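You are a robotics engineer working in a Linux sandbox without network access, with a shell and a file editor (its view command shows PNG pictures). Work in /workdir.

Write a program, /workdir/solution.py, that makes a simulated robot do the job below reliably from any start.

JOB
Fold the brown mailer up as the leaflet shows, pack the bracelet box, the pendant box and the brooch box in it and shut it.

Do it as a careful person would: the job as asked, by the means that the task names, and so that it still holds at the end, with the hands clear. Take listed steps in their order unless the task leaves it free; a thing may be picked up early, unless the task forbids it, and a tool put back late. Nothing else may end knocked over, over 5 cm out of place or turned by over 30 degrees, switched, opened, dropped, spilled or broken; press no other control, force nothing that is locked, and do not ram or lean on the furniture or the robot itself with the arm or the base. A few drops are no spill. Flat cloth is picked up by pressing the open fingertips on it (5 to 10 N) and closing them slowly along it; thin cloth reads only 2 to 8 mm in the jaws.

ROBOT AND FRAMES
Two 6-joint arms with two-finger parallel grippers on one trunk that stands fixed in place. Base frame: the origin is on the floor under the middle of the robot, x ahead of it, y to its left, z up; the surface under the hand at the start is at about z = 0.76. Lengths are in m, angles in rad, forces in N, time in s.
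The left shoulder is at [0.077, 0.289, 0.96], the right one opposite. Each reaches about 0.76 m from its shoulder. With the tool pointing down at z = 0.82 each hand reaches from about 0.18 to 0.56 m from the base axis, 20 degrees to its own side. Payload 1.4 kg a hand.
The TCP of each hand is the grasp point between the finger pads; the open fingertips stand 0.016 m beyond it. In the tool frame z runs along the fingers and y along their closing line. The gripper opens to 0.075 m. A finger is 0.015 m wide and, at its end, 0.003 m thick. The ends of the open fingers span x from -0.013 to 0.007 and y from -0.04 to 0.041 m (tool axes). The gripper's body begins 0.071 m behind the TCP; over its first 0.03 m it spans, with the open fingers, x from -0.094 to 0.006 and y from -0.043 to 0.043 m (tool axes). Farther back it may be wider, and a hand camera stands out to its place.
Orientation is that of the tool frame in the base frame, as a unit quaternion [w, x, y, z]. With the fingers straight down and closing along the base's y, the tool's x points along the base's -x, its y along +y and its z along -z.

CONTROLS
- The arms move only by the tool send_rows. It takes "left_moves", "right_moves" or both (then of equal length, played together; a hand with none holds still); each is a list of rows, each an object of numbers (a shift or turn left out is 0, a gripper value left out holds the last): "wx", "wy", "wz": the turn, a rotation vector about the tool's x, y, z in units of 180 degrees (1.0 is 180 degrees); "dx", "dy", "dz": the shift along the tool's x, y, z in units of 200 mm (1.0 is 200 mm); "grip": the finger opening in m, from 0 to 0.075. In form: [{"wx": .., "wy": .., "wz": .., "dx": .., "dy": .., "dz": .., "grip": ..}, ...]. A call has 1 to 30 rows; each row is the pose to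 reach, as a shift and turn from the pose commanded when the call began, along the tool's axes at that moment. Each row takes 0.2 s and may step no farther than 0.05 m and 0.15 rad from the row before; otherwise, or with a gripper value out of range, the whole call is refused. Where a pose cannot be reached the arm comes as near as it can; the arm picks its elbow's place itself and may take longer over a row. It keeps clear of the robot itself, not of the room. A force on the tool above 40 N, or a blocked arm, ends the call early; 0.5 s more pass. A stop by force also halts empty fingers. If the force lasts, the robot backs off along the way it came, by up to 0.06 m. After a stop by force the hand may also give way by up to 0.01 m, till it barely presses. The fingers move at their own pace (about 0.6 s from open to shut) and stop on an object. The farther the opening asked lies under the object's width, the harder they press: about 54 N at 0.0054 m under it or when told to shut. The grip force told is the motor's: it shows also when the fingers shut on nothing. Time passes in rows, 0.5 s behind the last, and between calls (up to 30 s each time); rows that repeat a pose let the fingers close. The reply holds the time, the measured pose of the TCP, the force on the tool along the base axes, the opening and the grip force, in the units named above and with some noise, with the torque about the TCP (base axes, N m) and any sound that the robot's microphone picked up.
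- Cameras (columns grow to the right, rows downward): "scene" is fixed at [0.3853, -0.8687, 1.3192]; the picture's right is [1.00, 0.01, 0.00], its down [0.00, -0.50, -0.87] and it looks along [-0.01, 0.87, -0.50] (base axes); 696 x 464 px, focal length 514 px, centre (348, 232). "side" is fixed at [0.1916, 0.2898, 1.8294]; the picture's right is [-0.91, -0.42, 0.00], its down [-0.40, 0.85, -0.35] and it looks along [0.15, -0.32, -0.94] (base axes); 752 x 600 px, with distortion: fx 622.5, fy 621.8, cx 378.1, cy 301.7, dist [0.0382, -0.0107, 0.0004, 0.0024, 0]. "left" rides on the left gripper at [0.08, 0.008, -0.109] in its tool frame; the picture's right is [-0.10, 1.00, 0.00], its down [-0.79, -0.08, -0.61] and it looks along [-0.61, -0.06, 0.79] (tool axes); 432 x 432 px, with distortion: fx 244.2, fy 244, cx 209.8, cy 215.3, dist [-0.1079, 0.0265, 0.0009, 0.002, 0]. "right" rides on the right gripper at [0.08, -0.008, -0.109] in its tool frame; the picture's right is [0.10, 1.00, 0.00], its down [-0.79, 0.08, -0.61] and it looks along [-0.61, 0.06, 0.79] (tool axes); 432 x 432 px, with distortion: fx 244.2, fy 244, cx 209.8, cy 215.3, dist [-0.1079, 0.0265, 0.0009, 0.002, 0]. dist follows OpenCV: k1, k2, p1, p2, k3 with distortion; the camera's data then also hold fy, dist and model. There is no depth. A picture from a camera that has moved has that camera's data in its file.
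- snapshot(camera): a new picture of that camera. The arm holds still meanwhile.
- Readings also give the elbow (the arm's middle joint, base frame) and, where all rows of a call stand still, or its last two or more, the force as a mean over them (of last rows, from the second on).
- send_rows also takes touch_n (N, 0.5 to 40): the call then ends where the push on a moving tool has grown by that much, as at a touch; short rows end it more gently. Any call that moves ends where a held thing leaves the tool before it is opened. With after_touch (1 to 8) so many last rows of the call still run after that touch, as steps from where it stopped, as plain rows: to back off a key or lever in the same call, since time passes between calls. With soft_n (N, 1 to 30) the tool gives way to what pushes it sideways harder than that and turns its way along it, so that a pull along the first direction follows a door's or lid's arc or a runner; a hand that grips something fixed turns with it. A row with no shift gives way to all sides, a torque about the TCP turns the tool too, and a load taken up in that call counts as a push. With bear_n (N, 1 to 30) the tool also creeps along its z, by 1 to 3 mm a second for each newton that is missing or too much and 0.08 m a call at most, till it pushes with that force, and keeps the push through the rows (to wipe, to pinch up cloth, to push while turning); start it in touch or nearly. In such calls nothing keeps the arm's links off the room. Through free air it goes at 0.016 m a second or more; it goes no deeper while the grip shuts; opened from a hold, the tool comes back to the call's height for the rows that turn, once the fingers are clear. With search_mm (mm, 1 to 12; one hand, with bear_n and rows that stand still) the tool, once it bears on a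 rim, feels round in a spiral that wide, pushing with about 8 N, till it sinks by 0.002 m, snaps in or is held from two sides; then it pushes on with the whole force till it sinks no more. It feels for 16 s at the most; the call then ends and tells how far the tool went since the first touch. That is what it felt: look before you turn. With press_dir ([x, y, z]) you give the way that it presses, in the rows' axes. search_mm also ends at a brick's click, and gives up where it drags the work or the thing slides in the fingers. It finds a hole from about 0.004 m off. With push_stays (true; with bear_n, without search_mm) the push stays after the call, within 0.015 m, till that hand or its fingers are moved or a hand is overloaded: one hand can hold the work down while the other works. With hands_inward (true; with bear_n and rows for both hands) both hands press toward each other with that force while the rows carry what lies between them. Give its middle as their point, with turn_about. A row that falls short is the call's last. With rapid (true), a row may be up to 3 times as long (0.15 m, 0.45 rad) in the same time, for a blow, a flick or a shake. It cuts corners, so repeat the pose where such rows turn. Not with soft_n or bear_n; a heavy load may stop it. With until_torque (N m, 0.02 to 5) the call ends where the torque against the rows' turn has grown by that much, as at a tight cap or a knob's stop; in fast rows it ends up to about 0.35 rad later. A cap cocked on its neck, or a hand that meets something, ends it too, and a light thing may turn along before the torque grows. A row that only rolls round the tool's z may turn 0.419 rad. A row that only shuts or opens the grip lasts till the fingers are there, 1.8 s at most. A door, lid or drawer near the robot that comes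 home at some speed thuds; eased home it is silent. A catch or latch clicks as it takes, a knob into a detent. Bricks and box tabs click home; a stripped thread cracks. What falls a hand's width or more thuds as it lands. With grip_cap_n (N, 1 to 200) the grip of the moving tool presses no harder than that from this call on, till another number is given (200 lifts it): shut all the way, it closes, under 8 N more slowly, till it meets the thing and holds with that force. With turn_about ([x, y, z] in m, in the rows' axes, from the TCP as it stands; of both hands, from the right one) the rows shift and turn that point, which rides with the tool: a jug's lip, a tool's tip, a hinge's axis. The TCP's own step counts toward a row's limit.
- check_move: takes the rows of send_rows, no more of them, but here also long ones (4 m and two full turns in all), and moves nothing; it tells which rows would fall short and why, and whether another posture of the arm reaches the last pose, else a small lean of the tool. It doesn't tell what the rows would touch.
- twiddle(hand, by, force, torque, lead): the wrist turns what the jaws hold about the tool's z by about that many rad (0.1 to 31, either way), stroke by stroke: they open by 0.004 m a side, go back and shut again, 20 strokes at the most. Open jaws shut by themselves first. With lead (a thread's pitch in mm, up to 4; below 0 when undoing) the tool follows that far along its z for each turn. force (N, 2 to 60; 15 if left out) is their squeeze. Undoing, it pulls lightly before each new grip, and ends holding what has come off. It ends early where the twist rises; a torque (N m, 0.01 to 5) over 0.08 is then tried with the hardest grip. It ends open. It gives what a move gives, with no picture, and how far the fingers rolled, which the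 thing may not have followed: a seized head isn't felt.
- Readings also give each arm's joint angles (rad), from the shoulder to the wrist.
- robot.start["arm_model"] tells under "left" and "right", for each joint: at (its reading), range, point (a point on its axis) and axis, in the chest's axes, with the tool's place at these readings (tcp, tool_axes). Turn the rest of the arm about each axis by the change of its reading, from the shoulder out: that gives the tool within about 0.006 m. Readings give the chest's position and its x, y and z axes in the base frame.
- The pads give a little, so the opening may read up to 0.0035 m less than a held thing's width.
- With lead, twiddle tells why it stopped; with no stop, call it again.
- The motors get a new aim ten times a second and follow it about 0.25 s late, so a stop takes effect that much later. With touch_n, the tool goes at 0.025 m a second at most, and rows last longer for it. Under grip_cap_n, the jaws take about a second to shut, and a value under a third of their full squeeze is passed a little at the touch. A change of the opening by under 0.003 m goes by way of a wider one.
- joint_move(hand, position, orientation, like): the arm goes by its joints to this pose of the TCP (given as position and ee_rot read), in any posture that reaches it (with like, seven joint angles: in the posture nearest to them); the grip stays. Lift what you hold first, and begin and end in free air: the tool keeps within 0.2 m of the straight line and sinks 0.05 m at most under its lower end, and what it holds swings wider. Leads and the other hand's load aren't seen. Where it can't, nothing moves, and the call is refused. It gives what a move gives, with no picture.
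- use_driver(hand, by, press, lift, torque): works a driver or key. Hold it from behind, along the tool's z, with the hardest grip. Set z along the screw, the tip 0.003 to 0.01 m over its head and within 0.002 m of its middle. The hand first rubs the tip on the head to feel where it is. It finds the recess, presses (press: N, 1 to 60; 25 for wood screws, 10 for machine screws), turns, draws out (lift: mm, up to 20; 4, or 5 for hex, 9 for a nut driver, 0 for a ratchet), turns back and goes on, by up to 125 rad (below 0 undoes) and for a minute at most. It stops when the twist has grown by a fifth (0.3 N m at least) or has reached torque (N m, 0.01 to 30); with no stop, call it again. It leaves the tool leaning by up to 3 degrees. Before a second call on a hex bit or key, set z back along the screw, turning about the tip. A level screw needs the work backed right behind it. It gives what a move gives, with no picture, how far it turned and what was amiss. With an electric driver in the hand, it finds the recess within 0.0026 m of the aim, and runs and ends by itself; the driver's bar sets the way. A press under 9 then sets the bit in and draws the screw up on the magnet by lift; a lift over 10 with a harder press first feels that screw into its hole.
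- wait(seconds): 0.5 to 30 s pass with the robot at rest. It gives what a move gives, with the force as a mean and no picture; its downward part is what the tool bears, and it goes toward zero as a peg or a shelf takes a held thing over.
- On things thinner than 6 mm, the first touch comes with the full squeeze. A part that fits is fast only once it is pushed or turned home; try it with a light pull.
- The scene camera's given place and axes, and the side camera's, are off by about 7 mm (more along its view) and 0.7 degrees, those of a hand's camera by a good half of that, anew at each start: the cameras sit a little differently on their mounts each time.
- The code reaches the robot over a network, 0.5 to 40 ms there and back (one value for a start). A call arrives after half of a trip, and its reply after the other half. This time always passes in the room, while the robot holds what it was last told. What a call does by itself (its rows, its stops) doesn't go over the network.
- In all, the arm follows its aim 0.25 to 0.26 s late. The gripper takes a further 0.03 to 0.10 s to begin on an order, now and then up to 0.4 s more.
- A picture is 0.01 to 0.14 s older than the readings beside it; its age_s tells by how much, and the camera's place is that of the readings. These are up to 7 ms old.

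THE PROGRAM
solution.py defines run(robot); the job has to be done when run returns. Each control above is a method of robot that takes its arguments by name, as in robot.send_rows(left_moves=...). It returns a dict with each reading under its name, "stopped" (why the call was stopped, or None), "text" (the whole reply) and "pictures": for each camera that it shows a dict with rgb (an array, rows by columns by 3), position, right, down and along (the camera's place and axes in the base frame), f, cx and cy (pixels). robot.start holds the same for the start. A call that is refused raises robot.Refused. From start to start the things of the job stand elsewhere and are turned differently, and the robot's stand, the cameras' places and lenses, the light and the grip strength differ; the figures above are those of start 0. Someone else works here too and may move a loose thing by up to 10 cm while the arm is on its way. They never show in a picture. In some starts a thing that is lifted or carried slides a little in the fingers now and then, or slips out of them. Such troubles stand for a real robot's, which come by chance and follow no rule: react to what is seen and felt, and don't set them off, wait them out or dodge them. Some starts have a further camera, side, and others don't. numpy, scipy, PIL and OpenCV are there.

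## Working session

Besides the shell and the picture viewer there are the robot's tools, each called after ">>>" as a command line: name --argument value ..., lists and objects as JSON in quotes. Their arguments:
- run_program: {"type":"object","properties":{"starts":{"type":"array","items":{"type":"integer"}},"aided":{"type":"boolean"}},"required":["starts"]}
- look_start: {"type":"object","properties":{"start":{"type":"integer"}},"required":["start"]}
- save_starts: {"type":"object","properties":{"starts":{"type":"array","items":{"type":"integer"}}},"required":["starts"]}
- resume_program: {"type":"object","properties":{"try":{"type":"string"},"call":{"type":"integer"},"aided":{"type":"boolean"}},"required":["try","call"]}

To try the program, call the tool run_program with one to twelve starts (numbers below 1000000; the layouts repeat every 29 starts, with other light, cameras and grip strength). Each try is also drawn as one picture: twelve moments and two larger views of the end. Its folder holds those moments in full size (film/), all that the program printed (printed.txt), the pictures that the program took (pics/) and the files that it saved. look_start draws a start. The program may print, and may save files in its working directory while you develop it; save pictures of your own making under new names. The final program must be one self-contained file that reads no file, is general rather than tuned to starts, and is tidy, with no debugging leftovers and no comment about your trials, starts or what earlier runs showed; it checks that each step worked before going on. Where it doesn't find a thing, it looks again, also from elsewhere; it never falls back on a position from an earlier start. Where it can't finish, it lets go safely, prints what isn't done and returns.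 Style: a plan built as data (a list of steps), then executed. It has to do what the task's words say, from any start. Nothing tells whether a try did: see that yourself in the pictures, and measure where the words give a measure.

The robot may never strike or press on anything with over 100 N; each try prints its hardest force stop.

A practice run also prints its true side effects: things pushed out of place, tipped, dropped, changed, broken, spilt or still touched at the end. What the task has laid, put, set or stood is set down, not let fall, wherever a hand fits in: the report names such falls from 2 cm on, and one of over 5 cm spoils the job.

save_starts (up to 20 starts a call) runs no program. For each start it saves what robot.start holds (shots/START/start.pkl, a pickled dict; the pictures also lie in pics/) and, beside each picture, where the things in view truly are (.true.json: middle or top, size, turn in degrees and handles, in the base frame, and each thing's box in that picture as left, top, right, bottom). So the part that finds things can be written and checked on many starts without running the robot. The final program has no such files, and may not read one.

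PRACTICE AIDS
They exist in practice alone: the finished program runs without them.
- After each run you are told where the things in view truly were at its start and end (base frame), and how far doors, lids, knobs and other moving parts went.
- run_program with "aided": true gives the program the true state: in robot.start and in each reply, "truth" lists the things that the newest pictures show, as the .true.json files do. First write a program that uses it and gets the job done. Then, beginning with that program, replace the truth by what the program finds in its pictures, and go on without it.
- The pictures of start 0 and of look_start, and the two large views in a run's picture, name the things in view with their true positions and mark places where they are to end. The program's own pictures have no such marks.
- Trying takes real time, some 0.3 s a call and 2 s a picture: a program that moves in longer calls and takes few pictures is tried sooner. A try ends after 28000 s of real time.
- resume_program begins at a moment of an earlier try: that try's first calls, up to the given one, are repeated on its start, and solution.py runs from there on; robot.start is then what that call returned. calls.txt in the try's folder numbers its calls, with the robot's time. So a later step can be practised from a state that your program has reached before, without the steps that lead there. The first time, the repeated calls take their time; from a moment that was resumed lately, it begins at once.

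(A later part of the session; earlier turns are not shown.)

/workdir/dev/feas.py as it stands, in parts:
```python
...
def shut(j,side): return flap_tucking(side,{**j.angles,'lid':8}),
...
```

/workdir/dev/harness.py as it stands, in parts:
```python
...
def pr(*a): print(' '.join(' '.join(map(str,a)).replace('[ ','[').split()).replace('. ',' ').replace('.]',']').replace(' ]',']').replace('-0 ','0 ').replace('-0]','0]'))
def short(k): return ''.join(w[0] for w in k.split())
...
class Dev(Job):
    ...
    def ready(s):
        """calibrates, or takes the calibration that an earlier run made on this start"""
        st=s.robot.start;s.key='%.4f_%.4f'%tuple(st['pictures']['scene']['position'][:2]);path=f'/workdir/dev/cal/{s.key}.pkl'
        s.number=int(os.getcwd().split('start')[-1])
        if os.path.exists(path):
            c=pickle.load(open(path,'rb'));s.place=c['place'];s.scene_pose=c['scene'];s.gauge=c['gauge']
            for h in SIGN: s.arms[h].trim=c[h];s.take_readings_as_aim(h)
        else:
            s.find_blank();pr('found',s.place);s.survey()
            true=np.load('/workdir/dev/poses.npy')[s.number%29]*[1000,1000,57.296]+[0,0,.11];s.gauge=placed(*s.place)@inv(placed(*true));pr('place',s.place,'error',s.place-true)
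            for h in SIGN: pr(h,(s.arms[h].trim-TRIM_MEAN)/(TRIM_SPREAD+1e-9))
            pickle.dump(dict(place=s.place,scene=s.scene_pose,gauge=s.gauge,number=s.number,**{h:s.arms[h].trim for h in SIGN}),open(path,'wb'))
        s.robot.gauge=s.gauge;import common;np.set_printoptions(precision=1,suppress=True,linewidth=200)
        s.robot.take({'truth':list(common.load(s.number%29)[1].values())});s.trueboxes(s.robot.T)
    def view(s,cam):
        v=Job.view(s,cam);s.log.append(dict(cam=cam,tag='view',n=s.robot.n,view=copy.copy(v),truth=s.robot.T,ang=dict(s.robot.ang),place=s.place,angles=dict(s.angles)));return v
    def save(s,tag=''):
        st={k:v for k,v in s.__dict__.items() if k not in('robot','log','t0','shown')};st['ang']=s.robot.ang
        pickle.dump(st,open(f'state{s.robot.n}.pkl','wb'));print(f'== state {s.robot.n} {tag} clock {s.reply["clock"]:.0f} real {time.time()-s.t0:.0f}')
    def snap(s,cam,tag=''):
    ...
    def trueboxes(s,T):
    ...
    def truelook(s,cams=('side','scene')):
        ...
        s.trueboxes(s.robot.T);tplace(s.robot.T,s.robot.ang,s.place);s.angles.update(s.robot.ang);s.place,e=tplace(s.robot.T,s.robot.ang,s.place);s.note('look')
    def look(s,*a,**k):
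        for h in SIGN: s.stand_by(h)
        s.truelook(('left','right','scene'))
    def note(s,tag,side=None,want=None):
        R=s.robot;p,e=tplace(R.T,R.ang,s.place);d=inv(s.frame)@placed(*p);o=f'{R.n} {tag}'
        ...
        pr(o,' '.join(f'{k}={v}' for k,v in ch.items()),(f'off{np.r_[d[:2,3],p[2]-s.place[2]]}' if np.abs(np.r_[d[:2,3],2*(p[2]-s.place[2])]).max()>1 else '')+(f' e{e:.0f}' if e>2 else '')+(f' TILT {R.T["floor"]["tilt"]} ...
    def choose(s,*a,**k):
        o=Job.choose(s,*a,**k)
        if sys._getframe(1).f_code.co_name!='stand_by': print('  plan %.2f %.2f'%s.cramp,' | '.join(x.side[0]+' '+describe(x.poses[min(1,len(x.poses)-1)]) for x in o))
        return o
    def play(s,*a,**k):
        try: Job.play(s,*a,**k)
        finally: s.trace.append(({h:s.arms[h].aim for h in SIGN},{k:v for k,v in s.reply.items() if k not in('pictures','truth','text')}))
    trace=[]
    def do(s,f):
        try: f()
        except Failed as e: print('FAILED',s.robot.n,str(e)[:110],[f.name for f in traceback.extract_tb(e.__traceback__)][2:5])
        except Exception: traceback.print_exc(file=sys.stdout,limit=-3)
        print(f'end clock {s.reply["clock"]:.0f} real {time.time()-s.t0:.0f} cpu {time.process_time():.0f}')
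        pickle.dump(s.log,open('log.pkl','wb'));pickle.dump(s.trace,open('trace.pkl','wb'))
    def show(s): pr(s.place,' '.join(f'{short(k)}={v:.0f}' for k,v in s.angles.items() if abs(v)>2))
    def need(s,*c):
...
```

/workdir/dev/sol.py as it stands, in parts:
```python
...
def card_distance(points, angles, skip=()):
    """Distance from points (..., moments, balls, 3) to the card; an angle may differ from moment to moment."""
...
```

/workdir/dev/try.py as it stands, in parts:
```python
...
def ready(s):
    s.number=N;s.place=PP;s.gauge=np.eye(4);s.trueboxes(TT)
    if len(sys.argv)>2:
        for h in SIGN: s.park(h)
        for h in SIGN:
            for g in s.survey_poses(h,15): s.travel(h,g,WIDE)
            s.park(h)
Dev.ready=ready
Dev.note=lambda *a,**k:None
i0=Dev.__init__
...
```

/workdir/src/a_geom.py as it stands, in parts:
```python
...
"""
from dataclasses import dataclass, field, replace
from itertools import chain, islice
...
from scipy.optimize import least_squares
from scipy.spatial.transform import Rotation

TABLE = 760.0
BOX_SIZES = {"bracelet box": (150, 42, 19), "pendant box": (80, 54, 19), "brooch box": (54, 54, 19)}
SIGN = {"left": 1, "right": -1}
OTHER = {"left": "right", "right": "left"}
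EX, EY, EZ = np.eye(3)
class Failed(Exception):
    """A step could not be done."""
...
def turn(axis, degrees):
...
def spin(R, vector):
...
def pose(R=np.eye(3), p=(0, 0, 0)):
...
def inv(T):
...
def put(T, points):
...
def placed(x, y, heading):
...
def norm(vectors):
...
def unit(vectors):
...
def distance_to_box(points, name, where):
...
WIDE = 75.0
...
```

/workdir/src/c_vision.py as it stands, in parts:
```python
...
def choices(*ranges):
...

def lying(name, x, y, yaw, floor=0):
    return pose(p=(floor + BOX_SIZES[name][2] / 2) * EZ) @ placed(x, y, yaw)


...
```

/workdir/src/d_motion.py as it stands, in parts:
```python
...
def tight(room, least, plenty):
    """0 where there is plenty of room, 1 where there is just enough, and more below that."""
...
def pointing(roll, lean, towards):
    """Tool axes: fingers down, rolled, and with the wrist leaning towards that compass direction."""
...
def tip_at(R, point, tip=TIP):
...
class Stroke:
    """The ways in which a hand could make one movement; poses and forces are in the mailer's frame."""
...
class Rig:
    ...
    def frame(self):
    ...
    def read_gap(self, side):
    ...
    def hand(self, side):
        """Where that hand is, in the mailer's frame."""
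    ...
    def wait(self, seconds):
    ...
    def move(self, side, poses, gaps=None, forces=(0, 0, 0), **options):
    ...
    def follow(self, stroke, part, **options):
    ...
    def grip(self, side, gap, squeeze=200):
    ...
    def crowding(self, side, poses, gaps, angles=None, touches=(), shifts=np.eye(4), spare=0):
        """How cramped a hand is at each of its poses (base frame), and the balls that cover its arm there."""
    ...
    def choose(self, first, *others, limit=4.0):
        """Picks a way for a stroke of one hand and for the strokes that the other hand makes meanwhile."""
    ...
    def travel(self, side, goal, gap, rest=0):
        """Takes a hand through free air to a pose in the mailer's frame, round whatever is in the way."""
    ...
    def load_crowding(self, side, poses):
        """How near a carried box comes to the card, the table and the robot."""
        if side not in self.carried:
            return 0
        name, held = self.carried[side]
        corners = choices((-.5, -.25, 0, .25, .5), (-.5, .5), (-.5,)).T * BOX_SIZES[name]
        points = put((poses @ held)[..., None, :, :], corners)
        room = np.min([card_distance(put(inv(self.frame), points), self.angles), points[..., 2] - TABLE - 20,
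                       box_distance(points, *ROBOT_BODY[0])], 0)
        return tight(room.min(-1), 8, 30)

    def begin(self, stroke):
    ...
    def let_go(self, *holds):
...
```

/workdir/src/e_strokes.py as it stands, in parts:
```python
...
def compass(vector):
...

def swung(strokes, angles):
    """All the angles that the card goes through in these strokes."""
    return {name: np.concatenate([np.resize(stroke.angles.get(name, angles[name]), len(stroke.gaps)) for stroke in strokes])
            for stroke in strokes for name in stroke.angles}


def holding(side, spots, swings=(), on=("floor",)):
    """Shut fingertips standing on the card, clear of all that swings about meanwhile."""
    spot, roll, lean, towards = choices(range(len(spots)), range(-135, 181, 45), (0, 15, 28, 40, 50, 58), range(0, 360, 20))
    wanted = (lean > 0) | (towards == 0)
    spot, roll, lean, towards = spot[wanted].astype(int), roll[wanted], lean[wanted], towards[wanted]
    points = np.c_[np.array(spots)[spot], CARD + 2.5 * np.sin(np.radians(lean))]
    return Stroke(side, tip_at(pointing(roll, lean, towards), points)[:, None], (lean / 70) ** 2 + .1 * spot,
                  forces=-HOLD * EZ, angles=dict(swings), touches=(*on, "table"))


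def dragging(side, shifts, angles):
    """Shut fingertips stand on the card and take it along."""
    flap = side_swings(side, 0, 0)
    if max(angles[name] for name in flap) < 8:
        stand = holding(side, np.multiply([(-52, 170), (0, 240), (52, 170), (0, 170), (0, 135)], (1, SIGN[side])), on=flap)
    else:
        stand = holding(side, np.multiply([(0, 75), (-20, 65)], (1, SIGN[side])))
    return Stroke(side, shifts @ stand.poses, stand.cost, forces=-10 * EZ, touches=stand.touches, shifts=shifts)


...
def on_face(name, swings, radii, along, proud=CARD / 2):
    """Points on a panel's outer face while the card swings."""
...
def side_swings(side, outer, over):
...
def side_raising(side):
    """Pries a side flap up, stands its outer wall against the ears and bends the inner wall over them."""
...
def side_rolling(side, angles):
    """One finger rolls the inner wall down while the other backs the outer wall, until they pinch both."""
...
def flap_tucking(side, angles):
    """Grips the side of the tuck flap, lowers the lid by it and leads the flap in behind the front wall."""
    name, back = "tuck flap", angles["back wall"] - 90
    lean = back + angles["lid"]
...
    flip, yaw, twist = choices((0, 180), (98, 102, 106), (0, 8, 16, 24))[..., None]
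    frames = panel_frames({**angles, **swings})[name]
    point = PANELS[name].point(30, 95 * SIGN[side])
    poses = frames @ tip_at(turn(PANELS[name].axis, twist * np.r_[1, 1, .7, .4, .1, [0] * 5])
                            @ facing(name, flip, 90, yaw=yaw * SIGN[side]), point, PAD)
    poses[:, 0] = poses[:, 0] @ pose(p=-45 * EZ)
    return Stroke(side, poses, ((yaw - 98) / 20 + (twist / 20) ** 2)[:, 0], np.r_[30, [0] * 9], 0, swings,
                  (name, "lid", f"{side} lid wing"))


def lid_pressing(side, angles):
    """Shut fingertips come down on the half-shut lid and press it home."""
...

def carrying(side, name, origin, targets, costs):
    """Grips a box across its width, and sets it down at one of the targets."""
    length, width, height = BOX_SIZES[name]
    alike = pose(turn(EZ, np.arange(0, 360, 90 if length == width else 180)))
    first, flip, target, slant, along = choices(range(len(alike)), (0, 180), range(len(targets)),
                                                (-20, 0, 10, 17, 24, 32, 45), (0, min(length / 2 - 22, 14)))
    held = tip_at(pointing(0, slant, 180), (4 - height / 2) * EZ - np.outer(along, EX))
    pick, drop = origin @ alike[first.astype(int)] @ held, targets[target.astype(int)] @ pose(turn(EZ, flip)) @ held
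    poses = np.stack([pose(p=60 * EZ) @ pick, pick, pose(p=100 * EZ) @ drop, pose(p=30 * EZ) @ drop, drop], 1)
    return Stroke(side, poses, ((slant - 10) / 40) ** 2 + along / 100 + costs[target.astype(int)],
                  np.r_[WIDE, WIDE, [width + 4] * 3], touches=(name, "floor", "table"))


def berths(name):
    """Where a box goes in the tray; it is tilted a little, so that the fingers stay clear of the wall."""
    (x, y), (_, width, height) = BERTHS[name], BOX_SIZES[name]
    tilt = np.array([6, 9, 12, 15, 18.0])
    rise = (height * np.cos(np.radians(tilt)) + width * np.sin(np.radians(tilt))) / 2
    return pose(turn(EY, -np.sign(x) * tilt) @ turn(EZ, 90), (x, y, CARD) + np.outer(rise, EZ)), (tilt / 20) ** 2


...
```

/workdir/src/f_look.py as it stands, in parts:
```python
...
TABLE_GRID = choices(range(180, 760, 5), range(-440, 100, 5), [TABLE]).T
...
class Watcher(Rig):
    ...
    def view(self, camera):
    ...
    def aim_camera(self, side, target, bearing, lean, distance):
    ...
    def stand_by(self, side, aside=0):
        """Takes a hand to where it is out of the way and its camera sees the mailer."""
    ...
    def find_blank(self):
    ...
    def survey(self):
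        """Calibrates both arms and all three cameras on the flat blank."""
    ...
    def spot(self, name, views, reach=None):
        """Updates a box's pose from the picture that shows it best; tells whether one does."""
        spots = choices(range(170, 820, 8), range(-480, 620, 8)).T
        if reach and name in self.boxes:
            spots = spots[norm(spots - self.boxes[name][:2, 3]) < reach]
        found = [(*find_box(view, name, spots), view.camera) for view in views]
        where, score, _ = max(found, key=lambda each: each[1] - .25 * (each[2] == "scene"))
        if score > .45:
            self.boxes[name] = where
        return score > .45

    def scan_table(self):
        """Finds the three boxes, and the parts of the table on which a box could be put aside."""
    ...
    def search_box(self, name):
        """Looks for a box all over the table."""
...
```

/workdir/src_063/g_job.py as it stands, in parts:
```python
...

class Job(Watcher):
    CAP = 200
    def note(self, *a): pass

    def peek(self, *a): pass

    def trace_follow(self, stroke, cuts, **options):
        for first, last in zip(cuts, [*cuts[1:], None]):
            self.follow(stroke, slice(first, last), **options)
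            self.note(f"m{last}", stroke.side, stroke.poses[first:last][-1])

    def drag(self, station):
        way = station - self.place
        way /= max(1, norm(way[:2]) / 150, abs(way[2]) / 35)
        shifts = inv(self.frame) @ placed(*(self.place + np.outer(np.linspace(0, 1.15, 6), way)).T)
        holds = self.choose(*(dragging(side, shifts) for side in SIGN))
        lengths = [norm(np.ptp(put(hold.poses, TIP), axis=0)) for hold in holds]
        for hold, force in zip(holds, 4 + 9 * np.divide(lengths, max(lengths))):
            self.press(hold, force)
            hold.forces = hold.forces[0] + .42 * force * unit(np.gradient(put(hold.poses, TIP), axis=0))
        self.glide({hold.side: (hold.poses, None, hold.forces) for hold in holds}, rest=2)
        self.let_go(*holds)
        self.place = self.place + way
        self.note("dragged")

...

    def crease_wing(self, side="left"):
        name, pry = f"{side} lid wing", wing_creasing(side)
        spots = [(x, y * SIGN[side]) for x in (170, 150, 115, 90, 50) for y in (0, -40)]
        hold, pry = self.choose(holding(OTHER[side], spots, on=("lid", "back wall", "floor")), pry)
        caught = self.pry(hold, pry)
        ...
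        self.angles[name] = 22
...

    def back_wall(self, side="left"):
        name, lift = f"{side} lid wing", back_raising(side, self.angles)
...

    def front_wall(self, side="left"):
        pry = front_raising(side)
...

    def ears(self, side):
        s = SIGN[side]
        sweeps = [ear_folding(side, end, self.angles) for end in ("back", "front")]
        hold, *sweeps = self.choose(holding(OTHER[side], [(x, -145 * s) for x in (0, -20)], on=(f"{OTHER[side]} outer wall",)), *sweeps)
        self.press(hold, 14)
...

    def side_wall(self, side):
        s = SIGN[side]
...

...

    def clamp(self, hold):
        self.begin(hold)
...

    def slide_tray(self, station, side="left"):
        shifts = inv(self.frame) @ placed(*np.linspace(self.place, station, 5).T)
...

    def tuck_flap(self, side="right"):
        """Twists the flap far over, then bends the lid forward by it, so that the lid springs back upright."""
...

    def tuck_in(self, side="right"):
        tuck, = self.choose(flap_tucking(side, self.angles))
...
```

```bash
cd /workdir; python3 - <<'E'
p='src/g_job.py';s=open(p).read()
s=s.replace("    CAP = 200\n","").replace("dragging(side, shifts) for","dragging(side, shifts, self.angles) for")
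s=s.replace('def crease_wing(self, side="left")','def crease_wing(self, side)').replace('def back_wall(self, side="left")','def back_wall(self, side)').replace('def front_wall(self, side="left")','def front_wall(self, side)').replace('def tuck_flap(self, side="right")','def tuck_flap(self, side)')
s=s.replace('''for end in ("back", "front")]''','''for end in ("back", "front")
                  if self.angles[f"{side} {end} ear"] < EAR_LEAST]''')
a=s.index('    def side_wall');b=s.index('    def clamp')
s=s[:a]+'''    def raise_side(self, side):
        pry = side_raising(side)
        hold, pry = self.choose(floor_holding(OTHER[side], pry.angles), pry)
        caught = self.pry(hold, pry)
        self.follow(caught, slice(1, None), speed=50)
        self.wait(4)
        self.note("top", side, caught.poses[-1])
        self.move(side, caught.poses[:0:-1])
        self.angles.update(side_swings(side, 25, 50))
        self.let_go(hold)

    def roll_side(self, side):
        roll = side_rolling(side, self.angles)
        hold, roll = self.choose(floor_holding(OTHER[side], roll.angles), roll)
        self.press(hold, 15)
        self.begin(roll)
        self.clicks = 0
        self.trace_follow(roll, (1, 11), speed=40)
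        self.grip(side, 0)
        self.note("grip", side)
        self.angles.update({**side_swings(side, 90, 180), f"{side} front ear": 90, f"{side} back ear": 90})
        self.sink_tabs(side, roll.poses[-1])
        self.let_go(hold)

    def latch_side(self, side):
        roll = side_rolling(side, self.angles)
        astride, = self.choose(Stroke(side, roll.poses[:, -1:], roll.cost, 28, touches=roll.touches))
        self.travel(side, pose(p=85 * EZ) @ astride.poses[0], 28)
        self.clicks = self.latched[side]
        self.sink_tabs(side, astride.poses[0])

    def sink_tabs(self, side, astride):
        """Strokes a side wall downwards in a light pinch, which sinks its tabs into their slots, and presses it home."""
        for _ in range(2):
            self.grip(side, 24)
            self.move(side, pose(p=16 * EZ) @ astride)
            self.grip(side, 0, 5)
            self.move(side, pose(p=3 * EZ) @ astride, forces=-7 * EZ, speed=12, rest=1)
            self.note("slid", side)
            self.move(side, pose(p=6 * EZ) @ astride)
            if self.clicks >= 2:
                break
        self.grip(side, 28)
        self.move(side, pose(p=[(0, -2 * SIGN[side], up) for up in (80, 80, 66)]) @ astride, (28, 0, 0))
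        self.move(side, pose(p=(0, -2 * SIGN[side], 65)) @ astride, forces=-18 * EZ, speed=20, rest=4)
        self.note("seat", side)
        self.move(side, pose(p=[(0, -2 * SIGN[side], up) for up in (66, 90)]) @ astride)
        self.latched[side] = self.clicks

'''+s[b:]
a=s.index('    def carry');b=s.index('    def tuck_flap')
s=s[:a]+s[b:]
a=s.index('    def tuck_in')
s=s[:a]+'''    def shut(self, side):
        """One hand leads the flap in behind the front wall; the other takes the lid over and presses it home."""
        press, = self.choose(lid_pressing(OTHER[side], self.angles))
        if self.angles["back wall"] + self.angles["lid"] < 158 or self.angles["tuck flap"] < 82:
            tuck, = self.choose(flap_tucking(side, self.angles))
            self.clamp(tuck)
            self.trace_follow(tuck, (2, 7), speed=30)
            self.angles.update({name: swing[-1] for name, swing in tuck.angles.items()})
            self.begin(press)
            self.follow(press, 1, speed=30, rest=2)
            self.note("held", press.side, press.poses[1])
            self.grip(side, 9)
            self.move(side, tuck.poses[-1] @ pose(p=-55 * EZ), speed=30)
        else:
            self.begin(press)
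        self.follow(press, slice(2, None), speed=25, rest=12)
        self.note("pressed", press.side, press.poses[-1])
        self.move(press.side, pose(p=45 * EZ) @ press.poses[-1], speed=30)
        self.angles.update({"back wall": 90, "lid": 90, "tuck flap": 90})

    # ------------------------------------------------------------ the boxes

    def lower(self, side, goal, slack):
        """Takes a hand down to a pose, or until it touches something not more than `slack` above it."""
        try:
            self.move(side, goal, speed=25, touch_n=12)
        except Failed:
            if self.hand(side)[2, 3] - goal[2, 3] > slack:
                raise

    def plan_carry(self, name, targets, costs, limit):
        for side in ("right", "left"):
            with suppress(Failed):
                return self.choose(carrying(side, name, inv(self.frame) @ self.boxes[name], targets, costs), limit=limit)[0]
        return None

    def carry(self, name, stroke):
        """Takes a last look at a box from just above it, picks it up and sets it down."""
        side, planned = stroke.side, self.boxes[name]
        self.travel(side, stroke.poses[0], WIDE, rest=2)
        if not self.spot(name, [self.view(side)], 150):
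            self.search_box(name)
        moved = inv(planned) @ self.boxes[name]
        self.note(f"moved {moved[:2, 3]} {compass(moved[:, 0]):.0f}")
        if norm(moved[:2, 3]) > 15 or abs(compass(moved[:, 0])) > 10 or norm((self.hand(side) - stroke.poses[0])[:, 3]) > 20:
            raise Failed(f"the {name} is no longer where it was")
        stroke.poses[:2] = inv(self.frame) @ self.boxes[name] @ inv(planned) @ self.frame @ stroke.poses[:2]
        self.move(side, pose(p=24 * EZ) @ stroke.poses[1], stroke.gaps[1])
        self.lower(side, stroke.poses[1], 7)
        self.grip(side, 0, 30)
        self.note("grip", side, stroke.poses[1])
        if not self.holds_box(side, name):
            raise Failed(f"the fingers have missed the {name}")
        self.carried[side] = name, inv(self.frame @ stroke.poses[1]) @ self.boxes.pop(name)
        try:
            self.move(side, stroke.poses[0])
            self.set_down(side, stroke.poses[2], stroke.poses[4])
        except Failed:
            if side in self.carried and self.holds_box(side, name):
                self.move(side, pose(p=30 * EZ) @ self.hand(side))
                self.set_down(side, stroke.poses[0], stroke.poses[1])
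            raise
        finally:
            self.carried.clear()

    def holds_box(self, side, name):
        return -7 < self.read_gap(side) - BOX_SIZES[name][1] < 4

    def set_down(self, side, above, goal):
        name, held = self.carried[side]
        self.travel(side, above, 0)
        self.move(side, pose(p=28 * EZ) @ goal)
        if not self.holds_box(side, name):
            raise Failed(f"the {name} has slipped out of the fingers")
        self.lower(side, goal, 26)
        self.note("grip down", side, goal)
        self.carried.clear()
        self.boxes[name] = self.frame @ goal @ held
        self.grip(side, BOX_SIZES[name][1] + 6)
        self.move(side, above)

    def elbow_room(self, name, places, route):
        """How far a box at each of these places is from the other boxes and from the mailer on its route."""
        rim = put(lying(name, *places.T)[:, None], box_points(name)) * (1, 1, 0) + (TABLE + 1) * EZ
        angles = self.angles if self.erected() else {}
        rooms = [card_distance(put(inv(placed(*place)), rim), angles) for place in route]
        if not self.erected():
            rooms.append(norm(put(inv(placed(*route[-1])), rim) - (-6, -282, 0)) - 38)
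        others = [distance_to_box(rim, *other) for other in self.boxes.items() if other[0] != name]
        return np.min(rooms, (0, 2)), np.min(others + [np.full(rim.shape[:2], 99)], (0, 2))

    def put_aside(self, name, route):
        """Moves a box to a bare part of the table from which it is easy to pack."""
        places = choices(range(280, 620, 20), range(-380, -100, 20), range(5, 180, 15)).T
        x, y, yaw = places.T
        card, others = self.elbow_room(name, places, route)
        rim = put(lying(name, x, y, yaw)[:, None], box_points(name))[..., :2]
        clutter = KDTree(TABLE_GRID[~self.bare, :2]).query(rim)[0].min(1)
        costs = (tight(card, 25, 45) + tight(others, 22, 40) + tight(clutter, 8, 25)
                 + (np.hypot(x - HANDY[0], y - HANDY[1]) / 250) ** 2 + .6 * np.sin(np.radians(yaw - 50)) ** 2)
        best = np.concatenate([np.flatnonzero(yaw == each)[np.argsort(costs[yaw == each])[:2]] for each in np.unique(yaw)])
        best = best[costs[best] < 4]
        stroke = len(best) and self.plan_carry(name, inv(self.frame) @ lying(name, *places[best].T), 2 * costs[best], 2.5)
        if stroke:
            self.carry(name, stroke)
        else:
            self.pull(name, route)

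    def pull(self, name, route):
        """Draws a box that cannot be gripped where it lies into the open, with the fingertips on its top."""
        where = self.boxes[name]
        bearing, length = choices(range(0, 360, 20), (50, 80, 110))
        ways = spin(turn(EZ, bearing), np.outer(length, EX))
        places = np.r_[where[:2, 3], compass(where[:, 0])] + ways
        rooms = [np.minimum(*self.elbow_room(name, places - share * ways, route[:1])) for share in (0, .5)]
        way = ways[(tight(rooms[0], 15, 35) + tight(rooms[1], 0, 10) + norm(places[:, :2] - HANDY) / 60).argmin()]
        stroke, = self.choose(pulling("right", name, *put(inv(self.frame), where[:3, 3] + np.outer((0, 1), way))))
        self.begin(stroke)
        self.follow(stroke, slice(1, 4), speed=40)
        self.note("pulled", stroke.side, stroke.poses[3])
        self.follow(stroke, slice(4, None))
        self.boxes[name] = pose(p=way) @ where
        self.aim_camera(stroke.side, put(inv(self.frame), where[:3, 3] + way), 180 - self.place[2], 25, 300)
        if not self.spot(name, [self.view(stroke.side)], 150):
            self.search_box(name)

    def in_the_way(self):
        route = self.route()
        return [name for name, where in self.boxes.items()
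                if self.elbow_room(name, np.array([[*where[:2, 3], compass(where[:, 0])]]), route)[0] < 12]

    def route(self):
        stops = [self.place, *[BACK_STATION] * (self.angles["back wall"] < 70), WALL_STATION]
        return np.concatenate([np.linspace(first, last, 5) for first, last in zip(stops, stops[1:])])

    def clear_way(self, _):
        self.put_aside(min(self.in_the_way(), key=lambda name: self.boxes[name][1, 3]), self.route())

    def pack(self, name):
        if name not in self.boxes:
            self.search_box(name)
        if not self.packed(name):
            stroke = self.plan_carry(name, *berths(name), 1.6)
            if stroke:
                self.carry(name, stroke)
            else:
                self.put_aside(name, [self.place])

    def packed(self, name):
        return name in self.boxes and (np.abs((inv(self.frame) @ self.boxes[name])[:2, 3]) < (60, 90)).all()

    # ------------------------------------------------------------ working through the plan

    def standing_sides(self):
        return [side for side in SIGN if self.angles[f"{side} outer wall"] > 82
                and self.angles[f"{side} wall top"] + self.angles[f"{side} inner wall"] > 165]

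    def erected(self):
        return len(self.standing_sides()) == 2

    def go_to(self, station):
        """Brings the mailer to where the hands reach it well."""
        for _ in range(4):
            way = station - self.place
            if norm(way[:2]) < 20 and abs(way[2]) < 4.5:
                break
            if self.standing_sides():
                self.slide_tray(self.standing_sides()[0], station)
            else:
                self.drag(station)
            self.look()

    def withdraw(self):
        """Lets go of everything and backs the hands away, the one that holds the mailer down last."""
        for side in sorted(SIGN, key=lambda side: -self.arms[side].force[2]):
            with suppress(Failed):
                here = self.hand(side)
                if self.crowding(side, (self.frame @ here)[None], self.read_gap(side), spare=25)[0][0] > 0:
                    self.move(side, here)
                    self.grip(side, min(self.read_gap(side) + 12, WIDE))
                    self.move(side, pose(p=8 * EZ) @ here @ pose(p=-70 * EZ), speed=40)

    def attempt(self, step):
        try:
            if step.station is not None:
                self.go_to(step.station)
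            self.note(f"## {step.name}")
            if not step.done(self):
                step.action(self, step.subject)
        except Failed as failure:
            print(f"Trouble while trying to {step.name}: {failure}.")
            self.withdraw()
        self.look(step.creases)

    def execute(self, plan):
        """Always works on the first step whose result is not there, so that a step that came undone is repeated."""
        tries = Counter()
        while step := next((step for step in plan if not step.done(self)), None):
            tries[step.name] += 1
            if tries[step.name] <= step.tries:
                self.attempt(step)
            elif step.vital:
                raise Failed(f"could not {step.name}")
            else:
                plan = [other for other in plan if other is not step]
'''
s=s.replace('def slide_tray(self, station, side="left")','def slide_tray(self, side, station)')
s=s.replace('''class Job(Watcher):
''','''BACK_STATION = np.array([368, 135, 23.0])  # x, y and heading at which the hands reach the work best
WALL_STATION = np.array([420, 140, -3.0])
LID_STATION = np.array([420, 112, 0.0])
HANDY = np.array([450, -230])
EAR_LEAST = 74


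class Job(Watcher):
    def __init__(self, robot):
        super().__init__(robot)
        self.latched = dict.fromkeys(SIGN, 0)

''')
open(p,'w').write(s)
open('src/h_plan.py','w').write('''

# ---------------------------------------------------------------- the plan

@dataclass
class Step:
    name: str
    action: Callable
    subject: str
    done: Callable
    station: np.ndarray = None
    creases: tuple = ()  # those that the step may leave at any angle
    tries: int = 4
    vital: bool = True


def bent(low, high, *creases):
    """A test of whether these creases' angles add up to something between low and high."""
    return lambda job: low <= sum(job.angles[name] for name in creases) <= high


def wing_can_be_gripped(job):
    return on_face("left lid wing", job.angles, 60, 212)[2] > 12


def ears_folded(side):
    return lambda job: min(job.angles[f"{side} {end} ear"] for end in ("front", "back")) >= EAR_LEAST


def is_shut(job):
    return bent(176, 190, "back wall", "lid")(job) and bent(80, 110, "tuck flap")(job)


def build_plan():
    plan = [
        Step("move the boxes out of the way", Job.clear_way, "", lambda job: job.erected() or not job.in_the_way(),
             tries=10, vital=False),
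        Step("lift a lid wing", Job.crease_wing, "left", wing_can_be_gripped, BACK_STATION, ("left lid wing",)),
        Step("raise the back wall", Job.back_wall, "left", bent(76, 110, "back wall"), BACK_STATION,
             ("back wall", "lid", "left lid wing", "left back ear", "right back ear")),
        Step("raise the front wall", Job.front_wall, "left", bent(76, 110, "front wall"), WALL_STATION,
             ("front wall", "left front ear", "right front ear"))]
    plan += [Step(f"fold the {side} ears in", Job.ears, side, ears_folded(side), WALL_STATION,
                  (f"{side} front ear", f"{side} back ear")) for side in SIGN]
    for side in SIGN:
        creases = tuple(side_swings(side, 0, 0))
        plan += [
            Step(f"raise the {side} side", Job.raise_side, side, bent(40, 290, *creases), WALL_STATION, creases),
            Step(f"roll the {side} side in", Job.roll_side, side, lambda job, side=side: side in job.standing_sides(),
                 WALL_STATION, creases),
            Step(f"click the {side} tabs home", Job.latch_side, side, lambda job, side=side: job.latched[side] >= 2,
                 WALL_STATION, creases, tries=2, vital=False)]
    plan += [Step(f"pack the {name}", Job.pack, name, lambda job, name=name: job.packed(name), LID_STATION, tries=9)
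             for name in BOX_SIZES]
    plan += [Step("fold the tuck flap", Job.tuck_flap, "right", bent(52, 115, "tuck flap"), LID_STATION, ("lid", "tuck flap"))]
    plan += [Step(f"fold the {side} lid wing", Job.lid_wing, side, bent(87, 120, f"{side} lid wing"), LID_STATION,
                  ("lid", "tuck flap", f"{side} lid wing")) for side in ("right", "left")]
    return plan + [Step("shut the lid", Job.shut, "right", is_shut, LID_STATION,
                        ("lid", "tuck flap", "left lid wing", "right lid wing"), tries=5)]


def run(robot):
    job, plan = Job(robot), build_plan()
    try:
        job.find_blank()
        job.survey()
        job.scan_table()
        job.execute(plan)
    except Failed as failure:
        print(f"Giving up: {failure}.")
        job.withdraw()
    undone = [step.name for step in plan if not step.done(job)]
    print("Not done: " + "; ".join(undone) if undone else "The mailer is folded, packed and shut.")
''')
p='src/e_strokes.py';s=open(p).read()
a=s.index('def swung');b=s.index('def holding');s=s[:a]+s[b:]
s=s.replace('def dragging','''def floor_holding(side, swings):
    return holding(side, [(x, y * SIGN[side]) for y in (30, 55, 75) for x in (0, -20)], swings)


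def dragging''')
s=s.replace('def berths','''def pulling(side, name, first, last):
    """Shut fingertips bear on a box's top and draw its middle from the first point to the last."""
    points = np.array([first, first, first, last, last, last]) + np.outer((45, 13, 11, 11, 13, 45), EZ)
    roll, lean, towards, nearer = choices((-45, 0, 45), range(20, 66, 9), range(140, 241, 10), (0, 10))[..., None]
    forces = np.outer((0, 0, -6, -6, 0, 0), EZ) + np.outer((0, 0, 1, 2.5, 0, 0), unit(last - first))
    poses = tip_at(pointing(roll, lean, towards), points + spin(turn(EZ, towards), EX) * nearer[..., None])
    return Stroke(side, poses, ((lean / 60) ** 2 + nearer / 20)[:, 0], 0, forces, touches=(name, "table"))


def berths''').replace("np.r_[WIDE, WIDE, [width + 4] * 3]","width + np.array([21, 21, 4, 4, 4])")
s=s.replace('''    lean = np.r_[lean, np.linspace(lean, 56, 6), 60, 64, 67]
    swings = {"lid": lean - back, name: np.r_[angles[name], np.linspace(angles[name], 112, 6), 112, 108, 102]}''','''    lean = np.r_[lean, np.linspace(lean, 55, 6), 60, 64, 67]
    swings = {"lid": lean - back, name: np.r_[angles[name], np.linspace(angles[name], 112, 6), 112, 108, 102]}''')
open(p,'w').write(s)
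p='src/a_geom.py';s=open(p).read()
s=s.replace('from dataclasses','from collections import Counter\nfrom contextlib import suppress\nfrom dataclasses').replace('from scipy.spatial.tr','from scipy.spatial import KDTree\nfrom scipy.spatial.tr')
open(p,'w').write(s)
p='src/c_vision.py';s=open(p).read()
s=s.replace('def lying','''def box_points(name):
    """Points all over a box's underside, in its own frame."""
    return choices(np.linspace(-.5, .5, 7), (-.5, 0, .5), (-.5,)).T * BOX_SIZES[name]


def lying''')
open(p,'w').write(s)
p='src/d_motion.py';s=open(p).read()
s=s.replace('''        corners = choices((-.5, -.25, 0, .25, .5), (-.5, .5), (-.5,)).T * BOX_SIZES[name]
        points = put((poses @ held)[..., None, :, :], corners)''','''        points = put((poses @ held)[..., None, :, :], box_points(name))''')
open(p,'w').write(s)
p='src/f_look.py';s=open(p).read()
s=s.replace('''        if score > .45:
            self.boxes[name] = where
''','''        if score > .45:
            alike = where @ symmetries(name)
            self.boxes[name] = alike[(alike[:, :3, 0] @ self.boxes.get(name, where)[:3, 0]).argmax()]
''')
open(p,'w').write(s)
p='src/e_strokes.py';s=open(p).read()
s=s.replace("    alike = pose(turn(EZ, np.arange(0, 360, 90 if length == width else 180)))\n","    alike = symmetries(name)\n").replace('def carrying','''def symmetries(name):
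    length, width, _ = BOX_SIZES[name]
    return pose(turn(EZ, np.arange(0, 360, 90 if length == width else 180)))


def carrying''')
open(p,'w').write(s)
p='dev/harness.py';s=open(p).read()
s=s.replace('''    def look(s,*a,**k):
        for h in SIGN: s.stand_by(h)
        s.truelook(('left','right','scene'))
''','''    def look(s,creases=()):
        for h in SIGN: s.stand_by(h)
        B=dict(s.boxes);s.truelook(('left','right','scene'));s.log[-1]['creases']=creases;s.boxes={**s.boxes,**B};s.save()
    def spot(s,name,*a):
        r=Job.spot(s,name,*a);B=dict(s.boxes);s.trueboxes(s.robot.T);m=90 if 'broo' in name else 180
        if name in B and name in s.robot.T: e=inv(s.boxes[name])@B[name];pr('  spot',name[:4],r,e[:2,3].round(),round((compass(e[:,0])+m/2)%m-m/2))
        else: pr('  spot',name[:4],r)
        s.boxes=B;return r
''').replace("s.trueboxes(s.robot.T)\n    def view","s.scan_table()\n    def view").replace("print(f'== state {s.robot.n} {tag} clock {s.reply[\"clock\"]:.0f} real {time.time()-s.t0:.0f}')","pr(f'== {s.robot.n} t{s.reply[\"clock\"]:.0f}',s.place.round(),' '.join(f'{short(k)}={v:.0f}' for k,v in s.angles.items() if abs(v-s.told.get(k,0))>1.5));s.told=dict(s.angles)").replace("    trace=[]","    trace=[];told={}")
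open(p,'w').write(s)
E
cat > dev/flow.py <<'E'
import sys; sys.path.insert(0,'/workdir/dev')
from harness import *
def run(robot):
    j=Dev(robot)
    def f():
        j.ready();j.save();j.execute(build_plan())
    j.do(f)
E
cp dev/flow.py solution.py; sh dev/build.sh; python3 - <<'E'
p='/workdir/dev/try.py';s=open(p).read()
s=s.replace("s.trueboxes(TT)\n","s.trueboxes(TT);s.bare=(TABLE_GRID[:,0]>260)&(TABLE_GRID[:,1]>-340)&(TABLE_GRID[:,0]<690)\n").replace("Dev.ready=ready","Dev.ready=ready;Dev.spot=lambda *a:True;Dev.holds_box=lambda *a:True;Dev.hear=lambda s,r:s.__dict__.update(reply=r,clicks=2)").replace("Dev.note=lambda *a,**k:None","Dev.note=lambda s,t,*a,**k:t[:2]=='##' and print(t)")
open(p,'w').write(s)
E
python3 dev/try.py 24 | grep -v '==\|plan 0'
```

```text
## lift a lid wing
## raise the back wall
## raise the front wall
## fold the left ears in
## fold the right ears in
## raise the left side
## roll the left side in
## raise the right side
  plan 1.20 2.11 l r-0 l28 t140 @[ 0 30  4] | r r-1 l21 t-164 @[  -6 -236    3]
## roll the right side in
## pack the bracelet box
## pack the pendant box
## pack the pendant box
## pack the pendant box
## pack the pendant box
## pack the pendant box
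## pack the pendant box
## pack the pendant box
## pack the pendant box
## pack the pendant box
FAILED 396 could not pack the pendant box ['execute']
end clock 729 real 29 cpu 29
 robot time 732
```

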